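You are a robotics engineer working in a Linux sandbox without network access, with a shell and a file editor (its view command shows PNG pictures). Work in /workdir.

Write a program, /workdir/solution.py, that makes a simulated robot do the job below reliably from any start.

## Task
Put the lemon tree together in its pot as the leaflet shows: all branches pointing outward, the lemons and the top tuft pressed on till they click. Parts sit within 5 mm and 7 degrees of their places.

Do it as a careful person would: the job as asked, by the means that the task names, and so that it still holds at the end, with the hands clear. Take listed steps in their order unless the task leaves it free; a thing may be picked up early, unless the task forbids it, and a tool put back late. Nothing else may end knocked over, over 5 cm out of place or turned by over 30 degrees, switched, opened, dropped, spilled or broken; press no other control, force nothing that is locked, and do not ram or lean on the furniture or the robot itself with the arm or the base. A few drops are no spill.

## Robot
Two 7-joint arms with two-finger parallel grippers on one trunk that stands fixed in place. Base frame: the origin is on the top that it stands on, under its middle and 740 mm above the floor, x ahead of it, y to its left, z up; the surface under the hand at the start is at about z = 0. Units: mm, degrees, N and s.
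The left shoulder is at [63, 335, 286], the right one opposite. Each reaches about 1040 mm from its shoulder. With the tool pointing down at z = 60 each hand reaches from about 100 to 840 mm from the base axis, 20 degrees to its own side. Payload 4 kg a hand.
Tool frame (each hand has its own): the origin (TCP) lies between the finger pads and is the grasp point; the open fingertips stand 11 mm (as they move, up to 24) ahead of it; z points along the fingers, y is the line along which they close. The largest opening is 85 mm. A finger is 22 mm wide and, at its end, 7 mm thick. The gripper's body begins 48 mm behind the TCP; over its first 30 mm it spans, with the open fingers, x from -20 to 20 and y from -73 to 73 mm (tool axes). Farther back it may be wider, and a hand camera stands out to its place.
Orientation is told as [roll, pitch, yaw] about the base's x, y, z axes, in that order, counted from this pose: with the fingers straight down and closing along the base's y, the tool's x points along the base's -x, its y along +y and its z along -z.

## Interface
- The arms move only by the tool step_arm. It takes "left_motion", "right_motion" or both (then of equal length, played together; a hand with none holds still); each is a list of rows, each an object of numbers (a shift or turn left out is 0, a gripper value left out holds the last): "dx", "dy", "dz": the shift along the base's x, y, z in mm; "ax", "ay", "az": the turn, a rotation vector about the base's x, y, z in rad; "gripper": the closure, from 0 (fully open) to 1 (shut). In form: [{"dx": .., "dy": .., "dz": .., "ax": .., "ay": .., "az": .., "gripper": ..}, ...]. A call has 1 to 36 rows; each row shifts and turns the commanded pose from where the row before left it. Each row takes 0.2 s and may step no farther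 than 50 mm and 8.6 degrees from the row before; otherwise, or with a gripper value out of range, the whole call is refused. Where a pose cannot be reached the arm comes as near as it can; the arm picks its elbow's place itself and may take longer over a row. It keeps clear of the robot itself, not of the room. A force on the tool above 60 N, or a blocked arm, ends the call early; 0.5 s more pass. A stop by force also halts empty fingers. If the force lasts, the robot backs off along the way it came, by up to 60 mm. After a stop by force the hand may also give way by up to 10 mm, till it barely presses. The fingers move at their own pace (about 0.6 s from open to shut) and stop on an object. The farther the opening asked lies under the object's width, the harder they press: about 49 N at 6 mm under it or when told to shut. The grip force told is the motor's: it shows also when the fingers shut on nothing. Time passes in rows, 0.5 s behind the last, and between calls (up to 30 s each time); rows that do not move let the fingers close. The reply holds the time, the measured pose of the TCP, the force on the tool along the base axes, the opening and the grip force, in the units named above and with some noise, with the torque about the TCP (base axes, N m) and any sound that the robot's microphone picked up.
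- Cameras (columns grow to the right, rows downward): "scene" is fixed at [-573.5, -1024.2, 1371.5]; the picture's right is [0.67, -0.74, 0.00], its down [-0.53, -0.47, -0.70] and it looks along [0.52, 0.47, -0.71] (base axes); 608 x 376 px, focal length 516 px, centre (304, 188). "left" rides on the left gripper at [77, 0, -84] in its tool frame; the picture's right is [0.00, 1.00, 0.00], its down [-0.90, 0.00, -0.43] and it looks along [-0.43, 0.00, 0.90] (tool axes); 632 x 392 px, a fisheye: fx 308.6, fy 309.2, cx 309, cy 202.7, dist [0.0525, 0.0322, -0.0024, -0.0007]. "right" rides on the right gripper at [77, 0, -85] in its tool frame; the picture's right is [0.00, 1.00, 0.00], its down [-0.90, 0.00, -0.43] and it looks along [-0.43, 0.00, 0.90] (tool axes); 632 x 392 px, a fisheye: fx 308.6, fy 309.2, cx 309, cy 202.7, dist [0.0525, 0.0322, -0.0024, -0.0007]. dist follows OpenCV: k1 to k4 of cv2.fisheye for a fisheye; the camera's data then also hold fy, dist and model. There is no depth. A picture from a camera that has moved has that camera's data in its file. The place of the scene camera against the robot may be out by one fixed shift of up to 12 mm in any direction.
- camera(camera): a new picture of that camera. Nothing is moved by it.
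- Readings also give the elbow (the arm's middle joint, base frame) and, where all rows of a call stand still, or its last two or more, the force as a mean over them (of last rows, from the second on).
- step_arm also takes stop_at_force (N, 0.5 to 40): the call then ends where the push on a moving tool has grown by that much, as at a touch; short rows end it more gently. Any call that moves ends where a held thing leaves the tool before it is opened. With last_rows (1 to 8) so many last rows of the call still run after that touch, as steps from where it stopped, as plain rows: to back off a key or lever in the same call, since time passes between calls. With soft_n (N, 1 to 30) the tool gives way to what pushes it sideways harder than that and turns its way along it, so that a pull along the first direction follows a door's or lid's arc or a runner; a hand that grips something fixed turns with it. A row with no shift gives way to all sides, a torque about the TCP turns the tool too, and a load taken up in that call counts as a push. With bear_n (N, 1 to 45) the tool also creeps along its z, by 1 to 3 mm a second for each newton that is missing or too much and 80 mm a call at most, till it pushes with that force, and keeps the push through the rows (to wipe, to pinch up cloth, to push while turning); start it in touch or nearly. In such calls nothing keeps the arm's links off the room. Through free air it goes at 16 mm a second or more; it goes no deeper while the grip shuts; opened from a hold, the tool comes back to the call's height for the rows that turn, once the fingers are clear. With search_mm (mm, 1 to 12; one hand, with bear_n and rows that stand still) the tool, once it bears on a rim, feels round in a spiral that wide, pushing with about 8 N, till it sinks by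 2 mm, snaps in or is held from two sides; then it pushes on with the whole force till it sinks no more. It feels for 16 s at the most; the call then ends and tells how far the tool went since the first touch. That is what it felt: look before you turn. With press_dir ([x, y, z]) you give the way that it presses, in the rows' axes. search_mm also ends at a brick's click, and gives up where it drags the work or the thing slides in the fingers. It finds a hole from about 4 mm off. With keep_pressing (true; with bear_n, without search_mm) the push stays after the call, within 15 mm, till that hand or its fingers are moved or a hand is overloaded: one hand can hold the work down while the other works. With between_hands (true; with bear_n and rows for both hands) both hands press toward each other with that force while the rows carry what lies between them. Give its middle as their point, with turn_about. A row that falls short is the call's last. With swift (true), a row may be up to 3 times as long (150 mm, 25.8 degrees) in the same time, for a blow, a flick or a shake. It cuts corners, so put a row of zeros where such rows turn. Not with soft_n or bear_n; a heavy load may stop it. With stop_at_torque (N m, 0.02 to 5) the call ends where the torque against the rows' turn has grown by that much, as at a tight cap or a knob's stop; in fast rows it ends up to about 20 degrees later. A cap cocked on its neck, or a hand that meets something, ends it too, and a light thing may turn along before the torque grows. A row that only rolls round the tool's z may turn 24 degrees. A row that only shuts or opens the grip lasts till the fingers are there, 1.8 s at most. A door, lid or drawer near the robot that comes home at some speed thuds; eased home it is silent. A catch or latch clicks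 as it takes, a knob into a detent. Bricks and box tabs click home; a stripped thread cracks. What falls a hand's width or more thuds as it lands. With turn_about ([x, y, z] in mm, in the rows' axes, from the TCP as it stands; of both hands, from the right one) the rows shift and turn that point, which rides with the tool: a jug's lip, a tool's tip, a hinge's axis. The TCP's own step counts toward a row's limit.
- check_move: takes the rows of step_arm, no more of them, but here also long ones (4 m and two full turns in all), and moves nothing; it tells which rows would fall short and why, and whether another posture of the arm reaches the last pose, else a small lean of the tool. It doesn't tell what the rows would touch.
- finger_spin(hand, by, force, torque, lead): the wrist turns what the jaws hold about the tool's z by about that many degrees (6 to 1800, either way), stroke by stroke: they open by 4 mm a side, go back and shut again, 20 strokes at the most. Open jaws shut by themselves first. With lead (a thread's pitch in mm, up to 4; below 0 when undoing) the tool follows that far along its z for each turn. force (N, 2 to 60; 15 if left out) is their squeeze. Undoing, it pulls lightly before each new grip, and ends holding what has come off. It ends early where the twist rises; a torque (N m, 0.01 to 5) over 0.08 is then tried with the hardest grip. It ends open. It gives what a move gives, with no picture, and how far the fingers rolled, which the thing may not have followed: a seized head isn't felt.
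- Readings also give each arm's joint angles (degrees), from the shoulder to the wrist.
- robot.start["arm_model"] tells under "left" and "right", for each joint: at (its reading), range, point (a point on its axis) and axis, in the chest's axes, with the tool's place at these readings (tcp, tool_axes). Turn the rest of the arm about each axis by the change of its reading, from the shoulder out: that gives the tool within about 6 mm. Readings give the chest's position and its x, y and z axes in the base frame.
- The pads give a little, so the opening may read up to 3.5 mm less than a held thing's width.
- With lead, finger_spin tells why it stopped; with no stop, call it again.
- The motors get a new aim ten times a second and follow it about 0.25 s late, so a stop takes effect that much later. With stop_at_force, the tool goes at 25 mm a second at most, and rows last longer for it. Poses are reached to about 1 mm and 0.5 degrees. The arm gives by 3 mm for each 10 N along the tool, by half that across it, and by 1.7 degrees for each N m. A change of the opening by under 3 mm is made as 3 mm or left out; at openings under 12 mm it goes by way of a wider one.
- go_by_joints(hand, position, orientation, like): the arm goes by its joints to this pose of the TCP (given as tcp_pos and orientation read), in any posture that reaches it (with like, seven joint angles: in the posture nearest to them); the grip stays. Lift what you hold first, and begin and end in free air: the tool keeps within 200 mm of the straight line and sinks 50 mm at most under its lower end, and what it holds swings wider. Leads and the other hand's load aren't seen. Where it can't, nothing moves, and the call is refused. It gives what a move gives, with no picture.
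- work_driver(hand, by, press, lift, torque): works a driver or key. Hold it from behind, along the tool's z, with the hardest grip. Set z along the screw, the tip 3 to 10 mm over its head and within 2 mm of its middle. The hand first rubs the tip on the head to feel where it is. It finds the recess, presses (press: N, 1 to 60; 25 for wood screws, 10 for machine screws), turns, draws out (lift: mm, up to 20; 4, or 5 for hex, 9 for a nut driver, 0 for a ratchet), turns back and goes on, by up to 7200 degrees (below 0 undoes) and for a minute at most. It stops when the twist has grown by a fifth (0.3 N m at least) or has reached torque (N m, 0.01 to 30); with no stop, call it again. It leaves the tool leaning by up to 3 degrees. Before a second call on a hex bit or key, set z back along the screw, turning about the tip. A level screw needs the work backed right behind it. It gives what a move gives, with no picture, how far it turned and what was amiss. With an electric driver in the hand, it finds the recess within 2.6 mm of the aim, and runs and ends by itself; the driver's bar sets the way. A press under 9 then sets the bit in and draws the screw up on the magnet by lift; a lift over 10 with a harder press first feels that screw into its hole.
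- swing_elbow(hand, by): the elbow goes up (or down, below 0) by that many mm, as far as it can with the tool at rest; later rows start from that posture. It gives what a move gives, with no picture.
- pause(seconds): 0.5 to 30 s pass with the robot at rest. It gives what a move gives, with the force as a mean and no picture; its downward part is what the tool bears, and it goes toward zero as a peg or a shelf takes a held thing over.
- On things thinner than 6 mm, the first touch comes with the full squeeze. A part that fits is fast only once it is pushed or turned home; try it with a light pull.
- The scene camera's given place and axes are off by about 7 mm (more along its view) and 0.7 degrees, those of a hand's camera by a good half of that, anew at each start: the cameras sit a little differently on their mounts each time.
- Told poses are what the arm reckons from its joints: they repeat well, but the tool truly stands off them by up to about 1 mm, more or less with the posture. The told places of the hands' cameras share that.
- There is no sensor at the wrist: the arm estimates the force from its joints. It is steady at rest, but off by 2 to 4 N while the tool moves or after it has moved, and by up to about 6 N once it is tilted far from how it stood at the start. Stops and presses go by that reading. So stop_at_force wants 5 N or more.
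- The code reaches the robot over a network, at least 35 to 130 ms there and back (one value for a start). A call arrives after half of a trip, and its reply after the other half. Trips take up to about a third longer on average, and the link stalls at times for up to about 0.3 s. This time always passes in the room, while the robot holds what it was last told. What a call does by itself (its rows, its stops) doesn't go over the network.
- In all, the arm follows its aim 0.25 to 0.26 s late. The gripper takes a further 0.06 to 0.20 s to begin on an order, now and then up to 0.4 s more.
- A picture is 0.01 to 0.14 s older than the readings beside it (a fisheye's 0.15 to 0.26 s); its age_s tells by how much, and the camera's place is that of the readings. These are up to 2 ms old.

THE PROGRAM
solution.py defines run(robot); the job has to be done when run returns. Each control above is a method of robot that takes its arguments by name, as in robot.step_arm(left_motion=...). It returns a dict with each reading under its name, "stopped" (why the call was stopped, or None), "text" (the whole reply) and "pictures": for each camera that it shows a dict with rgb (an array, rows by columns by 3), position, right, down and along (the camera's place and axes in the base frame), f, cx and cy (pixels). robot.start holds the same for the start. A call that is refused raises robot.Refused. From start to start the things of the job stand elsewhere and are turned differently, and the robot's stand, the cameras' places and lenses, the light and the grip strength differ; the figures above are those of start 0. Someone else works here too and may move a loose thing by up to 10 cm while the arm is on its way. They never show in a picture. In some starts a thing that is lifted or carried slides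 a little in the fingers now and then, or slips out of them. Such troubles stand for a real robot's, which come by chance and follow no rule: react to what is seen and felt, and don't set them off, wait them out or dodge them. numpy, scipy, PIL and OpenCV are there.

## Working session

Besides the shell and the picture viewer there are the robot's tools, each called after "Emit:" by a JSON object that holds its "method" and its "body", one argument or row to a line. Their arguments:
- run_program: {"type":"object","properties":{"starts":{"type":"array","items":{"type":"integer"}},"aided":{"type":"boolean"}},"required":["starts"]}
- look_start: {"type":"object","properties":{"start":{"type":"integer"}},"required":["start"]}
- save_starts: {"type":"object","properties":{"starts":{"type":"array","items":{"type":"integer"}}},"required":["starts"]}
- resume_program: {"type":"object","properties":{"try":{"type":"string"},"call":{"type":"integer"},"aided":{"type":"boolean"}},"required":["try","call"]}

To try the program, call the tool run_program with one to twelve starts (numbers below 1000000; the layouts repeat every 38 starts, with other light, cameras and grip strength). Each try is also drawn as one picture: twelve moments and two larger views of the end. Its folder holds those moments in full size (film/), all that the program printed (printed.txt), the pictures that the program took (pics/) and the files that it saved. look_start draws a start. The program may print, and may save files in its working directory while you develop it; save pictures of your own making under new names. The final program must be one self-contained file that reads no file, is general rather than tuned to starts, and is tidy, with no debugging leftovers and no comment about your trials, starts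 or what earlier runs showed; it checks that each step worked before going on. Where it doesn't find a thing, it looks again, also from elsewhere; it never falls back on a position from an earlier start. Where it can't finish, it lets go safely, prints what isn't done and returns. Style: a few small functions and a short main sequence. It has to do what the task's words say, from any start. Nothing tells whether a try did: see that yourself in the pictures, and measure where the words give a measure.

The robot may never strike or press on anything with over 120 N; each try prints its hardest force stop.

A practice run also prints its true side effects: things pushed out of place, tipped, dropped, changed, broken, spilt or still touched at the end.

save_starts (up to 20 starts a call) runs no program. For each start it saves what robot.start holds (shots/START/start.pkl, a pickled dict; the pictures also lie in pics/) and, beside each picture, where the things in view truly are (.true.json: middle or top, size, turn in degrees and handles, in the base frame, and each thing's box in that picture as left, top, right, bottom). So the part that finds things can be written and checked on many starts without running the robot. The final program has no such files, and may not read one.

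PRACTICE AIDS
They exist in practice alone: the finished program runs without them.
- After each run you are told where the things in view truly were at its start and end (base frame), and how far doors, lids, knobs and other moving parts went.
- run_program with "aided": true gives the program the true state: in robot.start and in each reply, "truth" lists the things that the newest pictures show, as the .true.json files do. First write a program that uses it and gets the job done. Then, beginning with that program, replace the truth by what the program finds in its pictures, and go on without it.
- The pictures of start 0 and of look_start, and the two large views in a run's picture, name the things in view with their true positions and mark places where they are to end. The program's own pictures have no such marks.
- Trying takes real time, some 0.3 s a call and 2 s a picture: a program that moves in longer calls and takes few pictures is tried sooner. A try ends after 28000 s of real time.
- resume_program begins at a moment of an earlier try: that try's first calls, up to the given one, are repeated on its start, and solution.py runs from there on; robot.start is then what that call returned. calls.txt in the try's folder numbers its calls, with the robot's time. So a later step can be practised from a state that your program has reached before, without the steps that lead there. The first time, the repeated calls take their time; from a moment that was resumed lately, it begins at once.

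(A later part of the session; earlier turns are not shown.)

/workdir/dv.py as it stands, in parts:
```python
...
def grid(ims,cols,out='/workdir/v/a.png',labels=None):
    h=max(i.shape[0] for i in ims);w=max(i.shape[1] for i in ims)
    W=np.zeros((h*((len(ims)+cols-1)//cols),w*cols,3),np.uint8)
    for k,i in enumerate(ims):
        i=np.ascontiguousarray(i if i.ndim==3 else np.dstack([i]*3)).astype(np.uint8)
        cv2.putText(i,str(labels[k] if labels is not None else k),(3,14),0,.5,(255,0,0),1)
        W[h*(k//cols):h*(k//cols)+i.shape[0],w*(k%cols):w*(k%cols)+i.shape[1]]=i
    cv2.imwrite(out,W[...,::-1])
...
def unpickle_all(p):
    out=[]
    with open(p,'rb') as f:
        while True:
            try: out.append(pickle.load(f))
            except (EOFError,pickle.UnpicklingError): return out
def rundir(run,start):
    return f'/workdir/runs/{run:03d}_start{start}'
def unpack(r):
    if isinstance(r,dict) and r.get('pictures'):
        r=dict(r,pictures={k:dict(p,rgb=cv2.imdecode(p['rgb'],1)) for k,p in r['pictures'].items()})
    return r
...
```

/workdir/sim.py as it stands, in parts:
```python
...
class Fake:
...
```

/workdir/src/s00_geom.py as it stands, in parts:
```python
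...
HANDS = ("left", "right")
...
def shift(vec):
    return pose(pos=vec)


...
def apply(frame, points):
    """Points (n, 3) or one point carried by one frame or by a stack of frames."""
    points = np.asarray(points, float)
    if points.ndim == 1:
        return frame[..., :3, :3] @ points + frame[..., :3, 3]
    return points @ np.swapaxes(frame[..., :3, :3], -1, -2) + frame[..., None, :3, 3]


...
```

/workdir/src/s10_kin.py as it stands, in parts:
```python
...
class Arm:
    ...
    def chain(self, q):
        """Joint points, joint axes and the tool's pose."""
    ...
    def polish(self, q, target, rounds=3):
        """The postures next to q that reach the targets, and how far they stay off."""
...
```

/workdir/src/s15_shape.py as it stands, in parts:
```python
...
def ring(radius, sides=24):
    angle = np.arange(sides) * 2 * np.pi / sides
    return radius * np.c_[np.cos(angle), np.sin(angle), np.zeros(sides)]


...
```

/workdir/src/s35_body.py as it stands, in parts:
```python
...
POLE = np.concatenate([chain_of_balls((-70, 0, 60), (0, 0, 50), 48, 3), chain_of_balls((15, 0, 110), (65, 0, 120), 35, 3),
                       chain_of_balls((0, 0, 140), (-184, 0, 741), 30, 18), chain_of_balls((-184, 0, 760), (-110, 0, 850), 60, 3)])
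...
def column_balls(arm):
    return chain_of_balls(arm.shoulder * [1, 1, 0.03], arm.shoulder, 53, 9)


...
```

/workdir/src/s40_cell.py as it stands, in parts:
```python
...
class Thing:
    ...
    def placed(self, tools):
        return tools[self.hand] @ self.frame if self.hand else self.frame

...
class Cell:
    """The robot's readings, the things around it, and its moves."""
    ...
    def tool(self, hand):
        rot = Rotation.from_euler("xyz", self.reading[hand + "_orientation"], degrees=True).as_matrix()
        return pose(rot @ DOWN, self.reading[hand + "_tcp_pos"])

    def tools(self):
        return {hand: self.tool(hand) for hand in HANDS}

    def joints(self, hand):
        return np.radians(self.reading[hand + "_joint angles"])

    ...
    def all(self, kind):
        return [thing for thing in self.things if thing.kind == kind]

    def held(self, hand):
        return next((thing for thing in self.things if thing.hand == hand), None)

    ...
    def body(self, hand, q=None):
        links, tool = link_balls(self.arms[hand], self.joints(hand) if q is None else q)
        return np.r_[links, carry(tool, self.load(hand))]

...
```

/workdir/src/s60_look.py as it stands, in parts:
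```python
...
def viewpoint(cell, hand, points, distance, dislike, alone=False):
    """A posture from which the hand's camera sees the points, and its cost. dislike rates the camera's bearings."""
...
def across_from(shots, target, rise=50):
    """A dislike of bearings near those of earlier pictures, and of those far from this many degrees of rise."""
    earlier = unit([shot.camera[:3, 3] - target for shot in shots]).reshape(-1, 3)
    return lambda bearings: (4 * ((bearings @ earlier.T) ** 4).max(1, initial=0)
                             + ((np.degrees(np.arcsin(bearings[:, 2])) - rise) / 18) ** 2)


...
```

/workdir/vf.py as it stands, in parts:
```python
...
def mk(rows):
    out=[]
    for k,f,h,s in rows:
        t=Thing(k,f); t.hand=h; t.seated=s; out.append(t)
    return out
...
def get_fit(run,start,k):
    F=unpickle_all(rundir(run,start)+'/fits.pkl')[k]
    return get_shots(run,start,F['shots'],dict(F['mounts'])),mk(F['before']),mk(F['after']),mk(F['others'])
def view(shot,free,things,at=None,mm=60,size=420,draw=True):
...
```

Emit:
{"method": "run_program", "body": {
  "starts": [0,9,11,7],
  "aided": true
}}

```text
start 0: the program ran to its end; ended at 296 s after 175 calls; force stops 0; side effects: lt branch1 is still touched; picture: runs/007_start0/film.png
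truly, at the start (base frame, mm): painted pot middle [400.0, -152.0, 40.0], turned 21.0 degrees; thick trunk middle [391.0, -509.0, 18.0], turned 107.0 degrees; thin trunk middle [583.0, -241.0, 21.0], turned 125.0 degrees; long branch middle [211.0, -142.0, 20.0], turned 180.0 degrees; blossom sprig middle [129.0, -472.0, 20.0], turned -71.0 degrees; long branch middle [282.0, 294.0, 20.0], turned 177.0 degrees; blossom sprig middle [178.0, -361.0, 25.0], turned 4.0 degrees; long branch middle [420.0, 213.0, 37.0], turned 93.0 degrees; blossom sprig middle [314.0, -543.0, 20.0], turned 94.0 degrees; long branch middle [506.0, 217.0, 37.0], turned 93.0 degrees; blossom sprig middle [632.0, -468.0, 20.0], turned 178.0 degrees; imitation lemon middle [256.0, 52.0, 61.0], turned -87.0 degrees; imitation lemon middle [342.0, 57.0, 61.0], turned -87.0 degrees; imitation lemon middle [428.0, 61.0, 61.0], turned -87.0 degrees; imitation lemon middle [514.0, 65.0, 61.0], turned -87.0 degrees; leaf tuft middle [490.0, -345.0, 72.0], turned -90.0 degrees
truly, at the end (base frame, mm): painted pot middle [400.0, -152.0, 40.0], turned 21.0 degrees; thick trunk middle [401.0, -152.0, 96.0], turned -159.0 degrees; thin trunk middle [583.0, -241.0, 21.0], turned 125.0 degrees; long branch middle [211.0, -142.0, 20.0], turned 180.0 degrees; blossom sprig middle [129.0, -472.0, 20.0], turned -71.0 degrees; long branch middle [374.0, -82.0, 190.0], turned 111.0 degrees; blossom sprig middle [178.0, -361.0, 25.0], turned 4.0 degrees; long branch middle [420.0, 213.0, 37.0], turned 93.0 degrees; blossom sprig middle [314.0, -543.0, 20.0], turned 95.0 degrees; long branch middle [506.0, 217.0, 37.0], turned 93.0 degrees; blossom sprig middle [632.0, -468.0, 20.0], turned 178.0 degrees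; imitation lemon middle [256.0, 52.0, 61.0], turned -87.0 degrees; imitation lemon middle [342.0, 57.0, 61.0], turned -87.0 degrees; imitation lemon middle [428.0, 61.0, 61.0], turned -87.0 degrees; imitation lemon middle [514.0, 65.0, 61.0], turned -87.0 degrees; leaf tuft middle [490.0, -345.0, 72.0], turned -90.0 degrees

start 9: the program ran to its end; ended at 182 s after 101 calls; force stops 0; side effects: lt lower is still touched; picture: runs/007_start9/film.png
truly, at the start (base frame, mm): painted pot middle [388.0, 176.0, 40.0], turned -47.0 degrees; thick trunk middle [122.0, 122.0, 17.0], turned -157.0 degrees; thin trunk middle [204.0, 121.0, 21.0], turned -117.0 degrees; long branch middle [179.0, 569.0, 37.0], turned 85.0 degrees; blossom sprig middle [153.0, -183.0, 18.0], turned 83.0 degrees; long branch middle [265.0, 562.0, 37.0], turned 85.0 degrees; blossom sprig middle [187.0, 24.0, 20.0], turned -1.0 degrees; long branch middle [351.0, 555.0, 37.0], turned 85.0 degrees; blossom sprig middle [373.0, -189.0, 45.0], turned -90.0 degrees; long branch middle [436.0, 547.0, 37.0], turned 85.0 degrees; blossom sprig middle [619.0, -131.0, 20.0], turned 122.0 degrees; imitation lemon middle [167.0, 417.0, 61.0], turned -95.0 degrees; imitation lemon middle [252.0, 410.0, 61.0], turned -95.0 degrees; imitation lemon middle [338.0, 403.0, 61.0], turned -95.0 degrees; imitation lemon middle [424.0, 395.0, 61.0], turned -95.0 degrees; leaf tuft middle [440.0, -45.0, 72.0], turned -90.0 degrees
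truly, at the end (base frame, mm): painted pot middle [388.0, 176.0, 40.0], turned -47.0 degrees; thick trunk middle [388.0, 178.0, 139.0], turned -137.0 degrees; thin trunk middle [204.0, 121.0, 21.0], turned -117.0 degrees; long branch middle [179.0, 569.0, 37.0], turned 85.0 degrees; blossom sprig middle [153.0, -183.0, 18.0], turned 83.0 degrees; long branch middle [265.0, 562.0, 37.0], turned 85.0 degrees; blossom sprig middle [187.0, 24.0, 20.0], turned -1.0 degrees; long branch middle [351.0, 555.0, 37.0], turned 85.0 degrees; blossom sprig middle [373.0, -189.0, 45.0], turned -90.0 degrees; long branch middle [436.0, 547.0, 37.0], turned 85.0 degrees; imitation lemon middle [167.0, 417.0, 61.0], turned -95.0 degrees; imitation lemon middle [252.0, 410.0, 61.0], turned -95.0 degrees; imitation lemon middle [338.0, 403.0, 61.0], turned -95.0 degrees; imitation lemon middle [424.0, 395.0, 61.0], turned -95.0 degrees; leaf tuft middle [440.0, -45.0, 72.0], turned -90.0 degrees; sprig board middle [330.0, -85.0, 21.0], turned -90.0 degrees

start 11: the program ran to its end; ended at 170 s after 97 calls; force stops 0; side effects: lt lower is still touched; picture: runs/007_start11/film.png
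truly, at the start (base frame, mm): painted pot middle [571.0, -285.0, 40.0], turned -167.0 degrees; thick trunk middle [336.0, -444.0, 48.0], turned -39.0 degrees; thin trunk middle [179.0, -379.0, 21.0], turned 176.0 degrees; long branch middle [192.0, 175.0, 20.0], turned 58.0 degrees; blossom sprig middle [63.0, -537.0, 20.0], turned 14.0 degrees; long branch middle [251.0, -216.0, 20.0], turned 153.0 degrees; blossom sprig middle [415.0, -190.0, 20.0], turned 70.0 degrees; long branch middle [422.0, 112.0, 37.0], turned 86.0 degrees; blossom sprig middle [413.0, -541.0, 37.0], turned 75.0 degrees; long branch middle [508.0, 106.0, 37.0], turned 86.0 degrees; blossom sprig middle [649.0, -613.0, 20.0], turned 152.0 degrees; imitation lemon middle [239.0, -27.0, 61.0], turned -94.0 degrees; imitation lemon middle [325.0, -34.0, 61.0], turned -94.0 degrees; imitation lemon middle [410.0, -40.0, 61.0], turned -94.0 degrees; imitation lemon middle [496.0, -46.0, 61.0], turned -94.0 degrees; leaf tuft middle [529.0, -420.0, 72.0], turned -91.0 degrees
truly, at the end (base frame, mm): painted pot middle [571.0, -285.0, 40.0], turned -167.0 degrees; thick trunk middle [407.0, -771.0, 177.0], turned 117.0 degrees; thin trunk middle [179.0, -379.0, 21.0], turned 176.0 degrees; long branch middle [192.0, 175.0, 20.0], turned 58.0 degrees; blossom sprig middle [63.0, -537.0, 20.0], turned 14.0 degrees; long branch middle [251.0, -216.0, 20.0], turned 153.0 degrees; blossom sprig middle [415.0, -190.0, 20.0], turned 70.0 degrees; long branch middle [422.0, 112.0, 37.0], turned 86.0 degrees; blossom sprig middle [413.0, -541.0, 37.0], turned 75.0 degrees; long branch middle [508.0, 106.0, 37.0], turned 86.0 degrees; blossom sprig middle [649.0, -613.0, 20.0], turned 152.0 degrees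; imitation lemon middle [239.0, -27.0, 61.0], turned -94.0 degrees; imitation lemon middle [325.0, -34.0, 61.0], turned -94.0 degrees; imitation lemon middle [410.0, -40.0, 61.0], turned -94.0 degrees; imitation lemon middle [496.0, -46.0, 61.0], turned -94.0 degrees; leaf tuft middle [529.0, -420.0, 72.0], turned -91.0 degrees

start 7: the program ran to its end; ended at 178 s after 99 calls; force stops 0; side effects: lt lower is still touched; picture: runs/007_start7/film.png
truly, at the start (base frame, mm): painted pot middle [353.0, 224.0, 40.0], turned 106.0 degrees; thick trunk middle [519.0, -6.0, 17.0], turned -142.0 degrees; thin trunk middle [560.0, 157.0, 21.0], turned 159.0 degrees; long branch middle [176.0, 225.0, 20.0], turned -17.0 degrees; blossom sprig middle [349.0, 48.0, 20.0], turned 25.0 degrees; long branch middle [294.0, 572.0, 37.0], turned 101.0 degrees; blossom sprig middle [420.0, -229.0, 45.0], turned -92.0 degrees; long branch middle [379.0, 587.0, 37.0], turned 101.0 degrees; blossom sprig middle [288.0, -190.0, 20.0], turned -69.0 degrees; long branch middle [463.0, 603.0, 37.0], turned 101.0 degrees; blossom sprig middle [518.0, -203.0, 37.0], turned 81.0 degrees; imitation lemon middle [238.0, 406.0, 61.0], turned -79.0 degrees; imitation lemon middle [322.0, 422.0, 61.0], turned -79.0 degrees; imitation lemon middle [407.0, 437.0, 61.0], turned -79.0 degrees; imitation lemon middle [492.0, 453.0, 61.0], turned -79.0 degrees; leaf tuft middle [577.0, -89.0, 72.0], turned -92.0 degrees
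truly, at the end (base frame, mm): painted pot middle [353.0, 224.0, 40.0], turned 106.0 degrees; thick trunk middle [355.0, 225.0, 140.0], turned 105.0 degrees; thin trunk middle [560.0, 157.0, 21.0], turned 159.0 degrees; long branch middle [176.0, 225.0, 20.0], turned -17.0 degrees; blossom sprig middle [349.0, 48.0, 20.0], turned 25.0 degrees; long branch middle [294.0, 572.0, 37.0], turned 101.0 degrees; blossom sprig middle [420.0, -229.0, 45.0], turned -92.0 degrees; long branch middle [379.0, 587.0, 37.0], turned 101.0 degrees; blossom sprig middle [288.0, -190.0, 20.0], turned -69.0 degrees; long branch middle [463.0, 603.0, 37.0], turned 101.0 degrees; blossom sprig middle [518.0, -203.0, 37.0], turned 81.0 degrees; imitation lemon middle [238.0, 406.0, 61.0], turned -79.0 degrees; imitation lemon middle [322.0, 422.0, 61.0], turned -79.0 degrees; imitation lemon middle [407.0, 437.0, 61.0], turned -79.0 degrees; imitation lemon middle [492.0, 453.0, 61.0], turned -79.0 degrees; leaf tuft middle [577.0, -89.0, 72.0], turned -92.0 degrees
```

```bash
cd /workdir && for k in 0 9 7 11; do echo "--- $k"; tail -n +4 runs/007_start$k/notes.txt | cut -c1-250; done
```

```text
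--- 0
[81 t=109 r=156 c=37] known 19 276 MB
[81 t=109 r=159 c=38] == thick trunk [ 405.86 -504.     20.75]
[88 t=145 r=183 c=41]   fit3 measure thick trunk 1.1mm 2.1d ag=0.98/0.99
[88 t=145 r=184 c=42] pick right 2.5 20.0 tool z [-0.33 -0.11 -0.94]
[92 t=150 r=188 c=42]   fit4 measure thick trunk 0.3mm 0.2d ag=0.95/0.99/1.00
[98 t=159 r=195 c=42]   fit5 pick_up thick trunk 0.6mm 0.4d ag=0.99
[98 t=159 r=195 c=42] held 22.1 [-0.8, -0.5, -0.5]
[100 t=167 r=204 c=44] tool z [-0.51  0.7  -0.5 ]
[106 t=177 r=215 c=45]   fit6 aim thick trunk 0.4mm 0.2d ag=1.00/0.87 pot 1.3mm 0.4d ag=1.00/0.88
[113 t=197 r=235 c=48]   fit7 aim thick trunk 0.1mm 0.0d ag=1.00/0.86/0.91 pot 0.4mm 0.4d ag=1.00/0.88/0.70
[118 t=200 r=241 c=49]   fit8 aim thick trunk 0.1mm 0.0d ag=0.90/1.00/0.85 pot 0.5mm 0.3d ag=0.62/1.00/0.63
[123 t=204 r=247 c=49]   fit9 aim thick trunk 0.2mm 0.0d ag=0.81/0.99/0.80 pot 0.3mm 0.2d ag=0.54/1.00/0.62
[123 t=204 r=247 c=49]     off [-0.05 -0.28 44.15] ang 0.4 F [0. 0. 0.] w 22.1 []
[124 t=206 r=248 c=49]     off [-0.07 -0.14 36.35] ang 0.4 F [ 0.7 -0.1  1.1] w 22.1 []
[125 t=207 r=249 c=49]     off [ 0.12 -0.42 33.54] ang 0.4 F [0.3 0.  1. ] w 22.1 []
[126 t=208 r=251 c=49]     off [ 0.2  -0.03 30.34] ang 0.4 F [0.3 0.6 1.3] w 22.1 []
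[127 t=210 r=252 c=49]     off [ 0.29 -0.04 27.04] ang 0.4 F [0.4 0.  1.6] w 22.1 []
[128 t=211 r=253 c=49]     off [ 0.36 -0.07 24.54] ang 0.4 F [-0.1  0.1  1.5] w 22.1 []
[129 t=213 r=254 c=49]     off [ 0.27  0.08 21.54] ang 0.4 F [ 0.4 -0.3  1. ] w 22.1 []
[130 t=214 r=255 c=49]     off [ 0.02  0.07 18.55] ang 0.4 F [ 0.1 -0.4  1.2] w 22.1 []
[131 t=215 r=257 c=49]     off [ 0.07 -0.04 15.54] ang 0.4 F [ 1.1 -0.3  1.4] w 22.1 []
[132 t=217 r=258 c=49]     off [-0.1   0.   12.55] ang 0.4 F [ 0.6 -1.2  1.1] w 22.1 []
[133 t=218 r=259 c=49]     off [-0.09  0.11  9.75] ang 0.4 F [ 0.6 -0.6  1.5] w 22.1 []
[134 t=219 r=260 c=49]     off [0.19 0.02 6.54] ang 0.4 F [ 0.3 -1.   1.1] w 22.1 []
[135 t=221 r=262 c=49]     off [0.04 0.3  3.45] ang 0.4 F [ 0.2 -0.4  1.1] w 22.1 []
[136 t=222 r=263 c=49]     off [0.11 0.28 0.74] ang 0.4 F [ 0.5 -0.4  0.9] w 22.1 []
[137 t=223 r=264 c=49]     off [0.15 0.18 0.42] ang 0.1 F [ 0.6 -1.4  8.2] w 22.1 []
[138 t=225 r=266 c=49]     off [0.04 0.11 0.35] ang 0.2 F [ 1.5 -0.3 10.1] w 22.1 []
[140 t=226 r=268 c=49] joints [-1.  0. -2.  0.  1. -1. -1.]
[147 t=233 r=274 c=49]   fit10 one thick trunk 0.6mm 0.7d ag=0.97/0.96 pot 1.5mm 1.1d ag=0.79/0.69
[147 t=233 r=274 c=49] 294 MB seat [0.57 0.15 0.83] [-0.5   1.28  0.06] [('painted pot', [400.0, -152.0, 40.0], 21.0, 0), ('thick trunk', [401.0, -152.0, 96.0], -159.0, 0)]
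[147 t=233 r=280 c=55] == branch [280.32 293.72  23.32]
[156 t=253 r=296 c=57]   fit11 measure branch 1.8mm 0.3d ag=0.97/0.82
[156 t=253 r=297 c=58] pick right 0.1 11.2 tool z [ 0.15 -0.01 -0.99]
[165 t=280 r=316 c=60]   fit12 measure branch 0.3mm 0.1d ag=0.97/0.84/0.94
[171 t=288 r=323 c=60]   fit13 pick_up branch 1.9mm 0.3d ag=0.85
[171 t=288 r=323 c=60] held 11.2 [0.3, 0.5, -0.7]
[172 t=293 r=327 c=60] tool z [-0. -0. -1.]
[175 t=296 r=335 c=64] SETBACK no clear way for the left arm
--- 9
[79 t=112 r=164 c=41] known 19 272 MB
[79 t=112 r=165 c=43] == thick trunk [116.49 136.97  21.37]
[86 t=149 r=187 c=45]   fit3 measure thick trunk 0.9mm 15.7d ag=0.97/0.96
[86 t=149 r=188 c=46] pick right 2.3 47.5 tool z [ 0.03 -0.07 -1.  ]
[90 t=162 r=197 c=46]   fit4 measure thick trunk 0.4mm 0.2d ag=0.95/0.96/1.00
[96 t=171 r=204 c=46]   fit5 pick_up thick trunk 0.8mm 0.5d ag=0.88
[96 t=171 r=204 c=46] held 47.7 [0.0, -0.8, 3.0]
[98 t=179 r=213 c=47] tool z [-0.66  0.7  -0.26]
[101 t=182 r=217 c=48] SETBACK no place to look from
--- 7
[77 t=107 r=159 c=38] known 19 265 MB
[77 t=107 r=161 c=40] == thick trunk [509.29   6.82  20.69]
[83 t=142 r=182 c=42]   fit3 measure thick trunk 0.6mm 0.3d ag=0.94/0.91
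[83 t=142 r=183 c=43] pick right 0.5 47.5 tool z [ 0.34 -0.45 -0.83]
[88 t=156 r=191 c=43]   fit4 measure thick trunk 0.3mm 0.3d ag=0.94/0.92/0.96
[94 t=165 r=199 c=44]   fit5 pick_up thick trunk 0.6mm 1.1d ag=0.94
[94 t=165 r=199 c=44] held 47.6 [-1.1, -0.3, -1.5]
[96 t=175 r=211 c=45] tool z [ 0.68  0.18 -0.71]
[99 t=178 r=215 c=46] SETBACK no place to look from
--- 11
[78 t=107 r=148 c=36] known 19 280 MB
[78 t=107 r=152 c=38] == thick trunk [ 321.15 -448.76   51.2 ]
[84 t=142 r=174 c=40]   fit3 measure thick trunk 0.9mm 1.4d ag=0.75/0.74
[84 t=142 r=176 c=41] pick right 4.7 47.5 tool z [-0.04  0.49 -0.87]
[89 t=155 r=183 c=42]   fit4 measure thick trunk 0.2mm 0.2d ag=0.75/0.76/0.93
[95 t=164 r=193 c=42]   fit5 pick_up thick trunk 0.8mm 0.3d ag=0.98
[95 t=164 r=193 c=42] held 47.6 [-1.9, 2.1, -1.7]
[97 t=170 r=203 c=44] REFUSED go_by_joints it found no way there; nothing moved
[97 t=170 r=203 c=44] SETBACK go_by_joints was refused: it found no way there; nothing moved
```

```bash
cd /workdir && cat > rs.py <<'E'
"""offline restore of a Cell at the end (or at call n) of a run"""
from vf import *
import s65_plan as P, sim, time
from s65_plan import *
def restore(run,start,n=None):
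    log=unpickle_all(rundir(run,start)+'/log.pkl'); n=n or len(log)-1
    info=[s for s in unpickle_all(rundir(run,start)+'/shots.pkl') if s['n']<=n][-1]
    fake=sim.Fake(start%38 if start%38<20 else 0,P); fake.start=unpack(log[0][2]); cell=Cell(fake)
    cell.reading=fake.r=[l[2] for l in log[:n+1] if isinstance(l[2],dict) and 'left_tcp_pos' in l[2]][-1]
    cell.things=mk(info['things']); cell.mounts=info['mounts']; cell.whites=info['whites']; cell.corner[1]=cell.all('leaflet')[0].frame[1,3]+620
    return cell,log
def draw(cell,extra=(),out='/workdir/v/a.png',at=(350,0,150),span=550):
    ims=[]
    B=np.concatenate([POLE]+[column_balls(a) for a in cell.arms.values()]+[cell.body(h) for h in HANDS])
    for u,v in (((0,-1,0),(-1,0,0)),((0,-1,0),(0,0,-1)),((1,0,0),(0,0,-1))):
        im=np.full((560,560,3),255,np.uint8); s=280/span; f=lambda p:(np.stack([(p-at)@u,(p-at)@v],-1)*s+280).astype(int)
        for t in cell.things:
            if not t.hand:
                p=f(apply(t.frame,t.shape.points)); p=p[((p>=0)&(p<560)).all(1)]; im[p[:,1],p[:,0]]=(0,130,0)
        for balls,c in [(B,(0,0,255))]+[(e,(255,0,0)) for e in extra]:
            for b,p in zip(balls,f(balls[:,:3])): cv2.circle(im,tuple(map(int,p)),max(1,int(b[3]*s)),c,1)
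        ims.append(im)
    grid(ims,3,out)
E
cat > t12.py <<'E'
from rs import *
for k in (9,7,0):
    cell,log=restore(7,k); hand='right'; part=cell.held(hand); F=part.placed(cell.tools())
    rim=F@shift(-44*Z) if k else F@shift(-11*Z)
    points=apply(rim,np.r_[ring(9,3)+4*Z,ring(9,3)+16*Z])
    q=cell.joints(hand); arm=cell.arms[hand]; T=cell.tool(hand)
    later=[arm.polish(q,t,5)[0] for t in (shift(-44*Z)@T,shift(-44*Z)@T@shift(-30*Z),shift(-29*Z)@T@shift(-55*Z))]
    for lat in ([],later):
        cell.ahead[hand]=lat
        for d in (140,180):
            t0=time.process_time(); r=viewpoint(cell,'left',points,d,across_from([],points.mean(0),30)); print(k,len(lat),d,r[1],None if r[0] is None else np.degrees(r[0]).round(),time.process_time()-t0)
    if k==9: draw(cell)
cell,log=restore(7,11)
for l in log[-3:]: print(l[0],l[1],l[2] if isinstance(l[2],str) else l[2].get('right_joint angles'),None if isinstance(l[2],str) else l[2].get('right_tcp_pos'))
print(cell.reading['text'])
E
python3 t12.py
```

```text
9 0 140 6.012454907253762 [-29.  69. -16.  84. -31.  90. 138.] 0.548761973
9 0 180 3.2598283117274685 [-20.  42.   0. 109. -44.  74. -18.] 0.407361383
9 3 140 inf None 0.6185900849999999
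9 3 180 3.2604786248338127 [-36.  69. -32.  78. -18.  90. 122.] 0.4744703750000001
7 0 140 4.874718182501013 [ -9.  55. -18.  79.  -8.  97. -28.] 0.489171067
7 0 180 2.836257716536966 [-21.  52. -19.  85. -14.  91. -24.] 0.41370384799999993
7 3 140 inf None 0.6134604809999997
7 3 180 3.058032650410601 [ -32.   63.  -17.   85.  -24.   91. -137.] 0.47667900700000043
0 0 140 2.3426229056756585 [ 80.  57. -18.  95.  88.  88. 146.] 0.32273464900000004
0 0 180 2.1829586761686173 [ 13.  59.   0.  77. -63.  93.  75.] 0.25801158799999957
0 3 140 inf None 0.4039705600000003
0 3 180 3.7559149948092583 [ 89.  58. -18. 100.  85.  98. 155.] 0.38184149399999967
camera {'camera': 'right'} None None
go_by_joints {'hand': 'right', 'position': [390.348694319602, -792.6290677902424, 220.31927068159257], 'orientation': [-20.051999164323714, 28.536957931598902, 73.71311729461098], 'like': [-41.29542291298677, 22.107549937385105, 9.525685683674924, 107.51709795372174, 22.994929656528495, 19.449856640967468, -71.66251607661037]} [-41.5, 22.0, 9.3, 107.7, 23.4, 19.1, -72.1] [390.2, -792.6, 220.4]
go_by_joints {'hand': 'right', 'position': [621.8257364656284, -698.578909644951, 526.98768593299], 'orientation': [51.80152642305242, 72.1228790802293, -143.73274698953253], 'like': [-53.79084582597355, 13.515099874770215, -9.648628632650155, 97.03419590744345, 76.289859313057, -27.30028671806507, -52.32503215322073]} it found no way there; nothing moved None
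t: 169.8
left_tcp_pos: [281.1, 419.0, 439.9]
left_orientation: [0.2, 0.1, 120.0]
left_contact_force: [-0.9, -0.3, 0.2]
left_moment: [0.27, -0.23, -0.03]
left_grip_width: 85.2
left_grasp_force: 0.1
left_joint angles: [-20.1, -9.8, 1.8, 90.8, 0.2, 99.2, 81.9]
left_elbow: [-8.9, 311.0, 701.1]
right_tcp_pos: [390.2, -792.6, 220.4]
right_orientation: [-20.3, 28.6, 73.6]
right_contact_force: [-1.5, 0.0, -1.3]
right_moment: [-0.18, -0.19, 0.23]
right_grip_width: 47.6
right_grasp_force: 45.3
right_joint angles: [-41.5, 22.0, 9.3, 107.7, 23.4, 19.1, -72.1]
right_elbow: [175.1, -438.9, 674.9]
chest position: [-0.0, 0.0, 285.7]
chest axes: [[1.0, 0.0, 0.0], [0.0, 1.0, 0.0], [0.0, 0.0, 1.0]]
```

View /workdir/runs/007_start0/film.png

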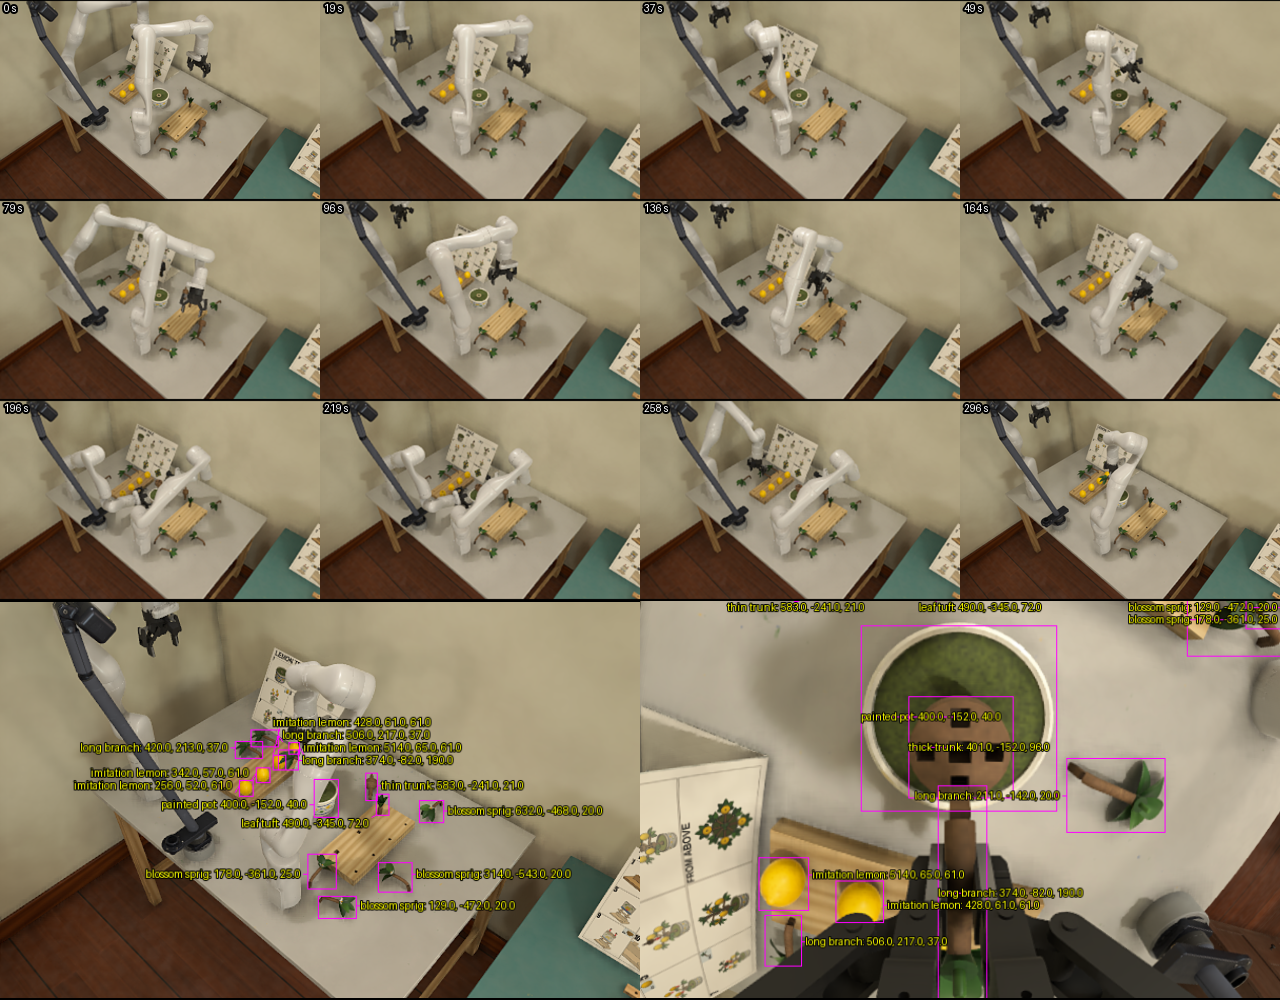

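View /workdir/v/a.png

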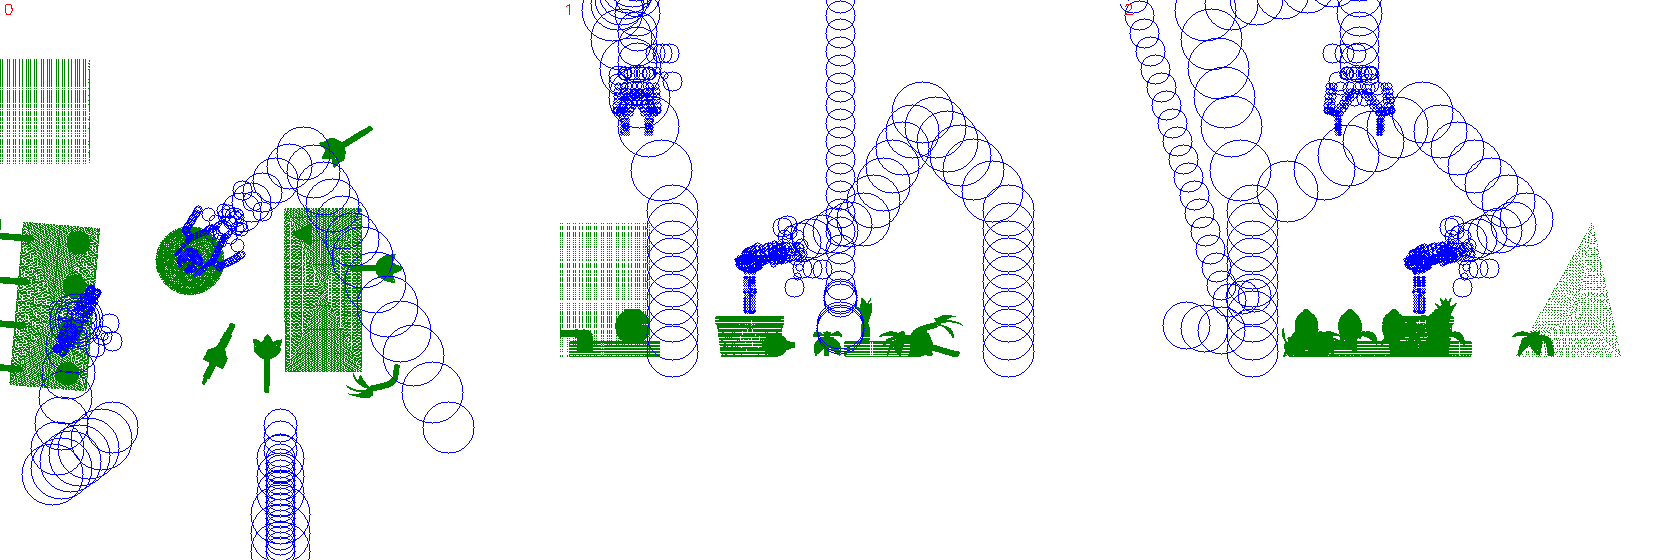

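```bash
cd /workdir && cat > t13.py <<'E'
from rs import *
import glob
dev=[]
for d in glob.glob('runs/00[5-9]_*')+glob.glob('runs/01*_*'):
    for l in unpickle_all(d+'/log.pkl'):
        if l[0]=='go_by_joints':
            if isinstance(l[2],str): print(d,'refused',np.round(l[1]['like'])); continue
            e=np.array(l[2][l[1]['hand']+'_joint angles'])-l[1]['like']; dev.append(abs(e).max())
            if dev[-1]>8: print(d,np.round(l[1]['like']),e.round())
print(len(dev),np.percentile(dev,[50,90,99,100]))
cell,log=restore(7,11); arm=cell.arms['right']; a=cell.joints('right'); b=np.radians(log[-1][1]['like'])
T=arm.chain(np.linspace(a,b,9))[2]; print(T[:,:3,3].round(),T[:,:3,2]); print(arm.chain(b)[0][[3,5]])
E
python3 t13.py
```

```text
runs/007_start9 [-153.  -22. -142.  111.  -37.   73.    4.] [ 6. -2.  8. -0. -2.  2.  3.]
runs/007_start9 [-157.   13. -147.   91.    7.  100.   70.] [10.  1.  6. -0.  2.  0. -4.]
runs/007_start9 [-131.   19. -134.   91.   13.  102.  118.] [ 8.  3.  2.  0.  3.  1. -6.]
runs/006_start0 [  38.   -1.    0.  112.   24.   78. -103.] [ 9. -0.  9.  0. -0.  0.  0.]
runs/005_start11 [-27.   1.   0. 108. -11.  87. 117.] [-11.   0. -12.  -0.   0.  -0.  -0.]
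runs/007_start11 refused [-54.  14. -10.  97.  76. -27. -52.]
567 [ 1.    3.35  7.54 11.62]
[[ 391. -793.  221.]
 [ 425. -812.  259.]
 [ 461. -823.  300.]
 [ 496. -824.  343.]
 [ 529. -815.  386.]
 [ 559. -797.  427.]
 [ 585. -771.  466.]
 [ 606. -737.  499.]
 [ 622. -699.  527.]] [[ 0.21 -0.53 -0.82]
 [ 0.31 -0.59 -0.74]
 [ 0.42 -0.63 -0.65]
 [ 0.53 -0.64 -0.56]
 [ 0.64 -0.62 -0.46]
 [ 0.74 -0.57 -0.37]
 [ 0.82 -0.49 -0.29]
 [ 0.89 -0.4  -0.23]
 [ 0.94 -0.29 -0.19]]
[[ 113.04 -411.8   695.1 ]
 [ 331.09 -610.23  585.77]]
```

```bash
cd /workdir && cat > t14.py <<'E'
from rs import *
S,b,a,o=get_fit(7,0,9); at=apply(a[1].frame,(0,0,82.))
grid([view(s,a,o,at,mm=32,draw=d) for d in (True,False) for s in S[:3]],3)
E
python3 t14.py
```

```text
(no output)
```

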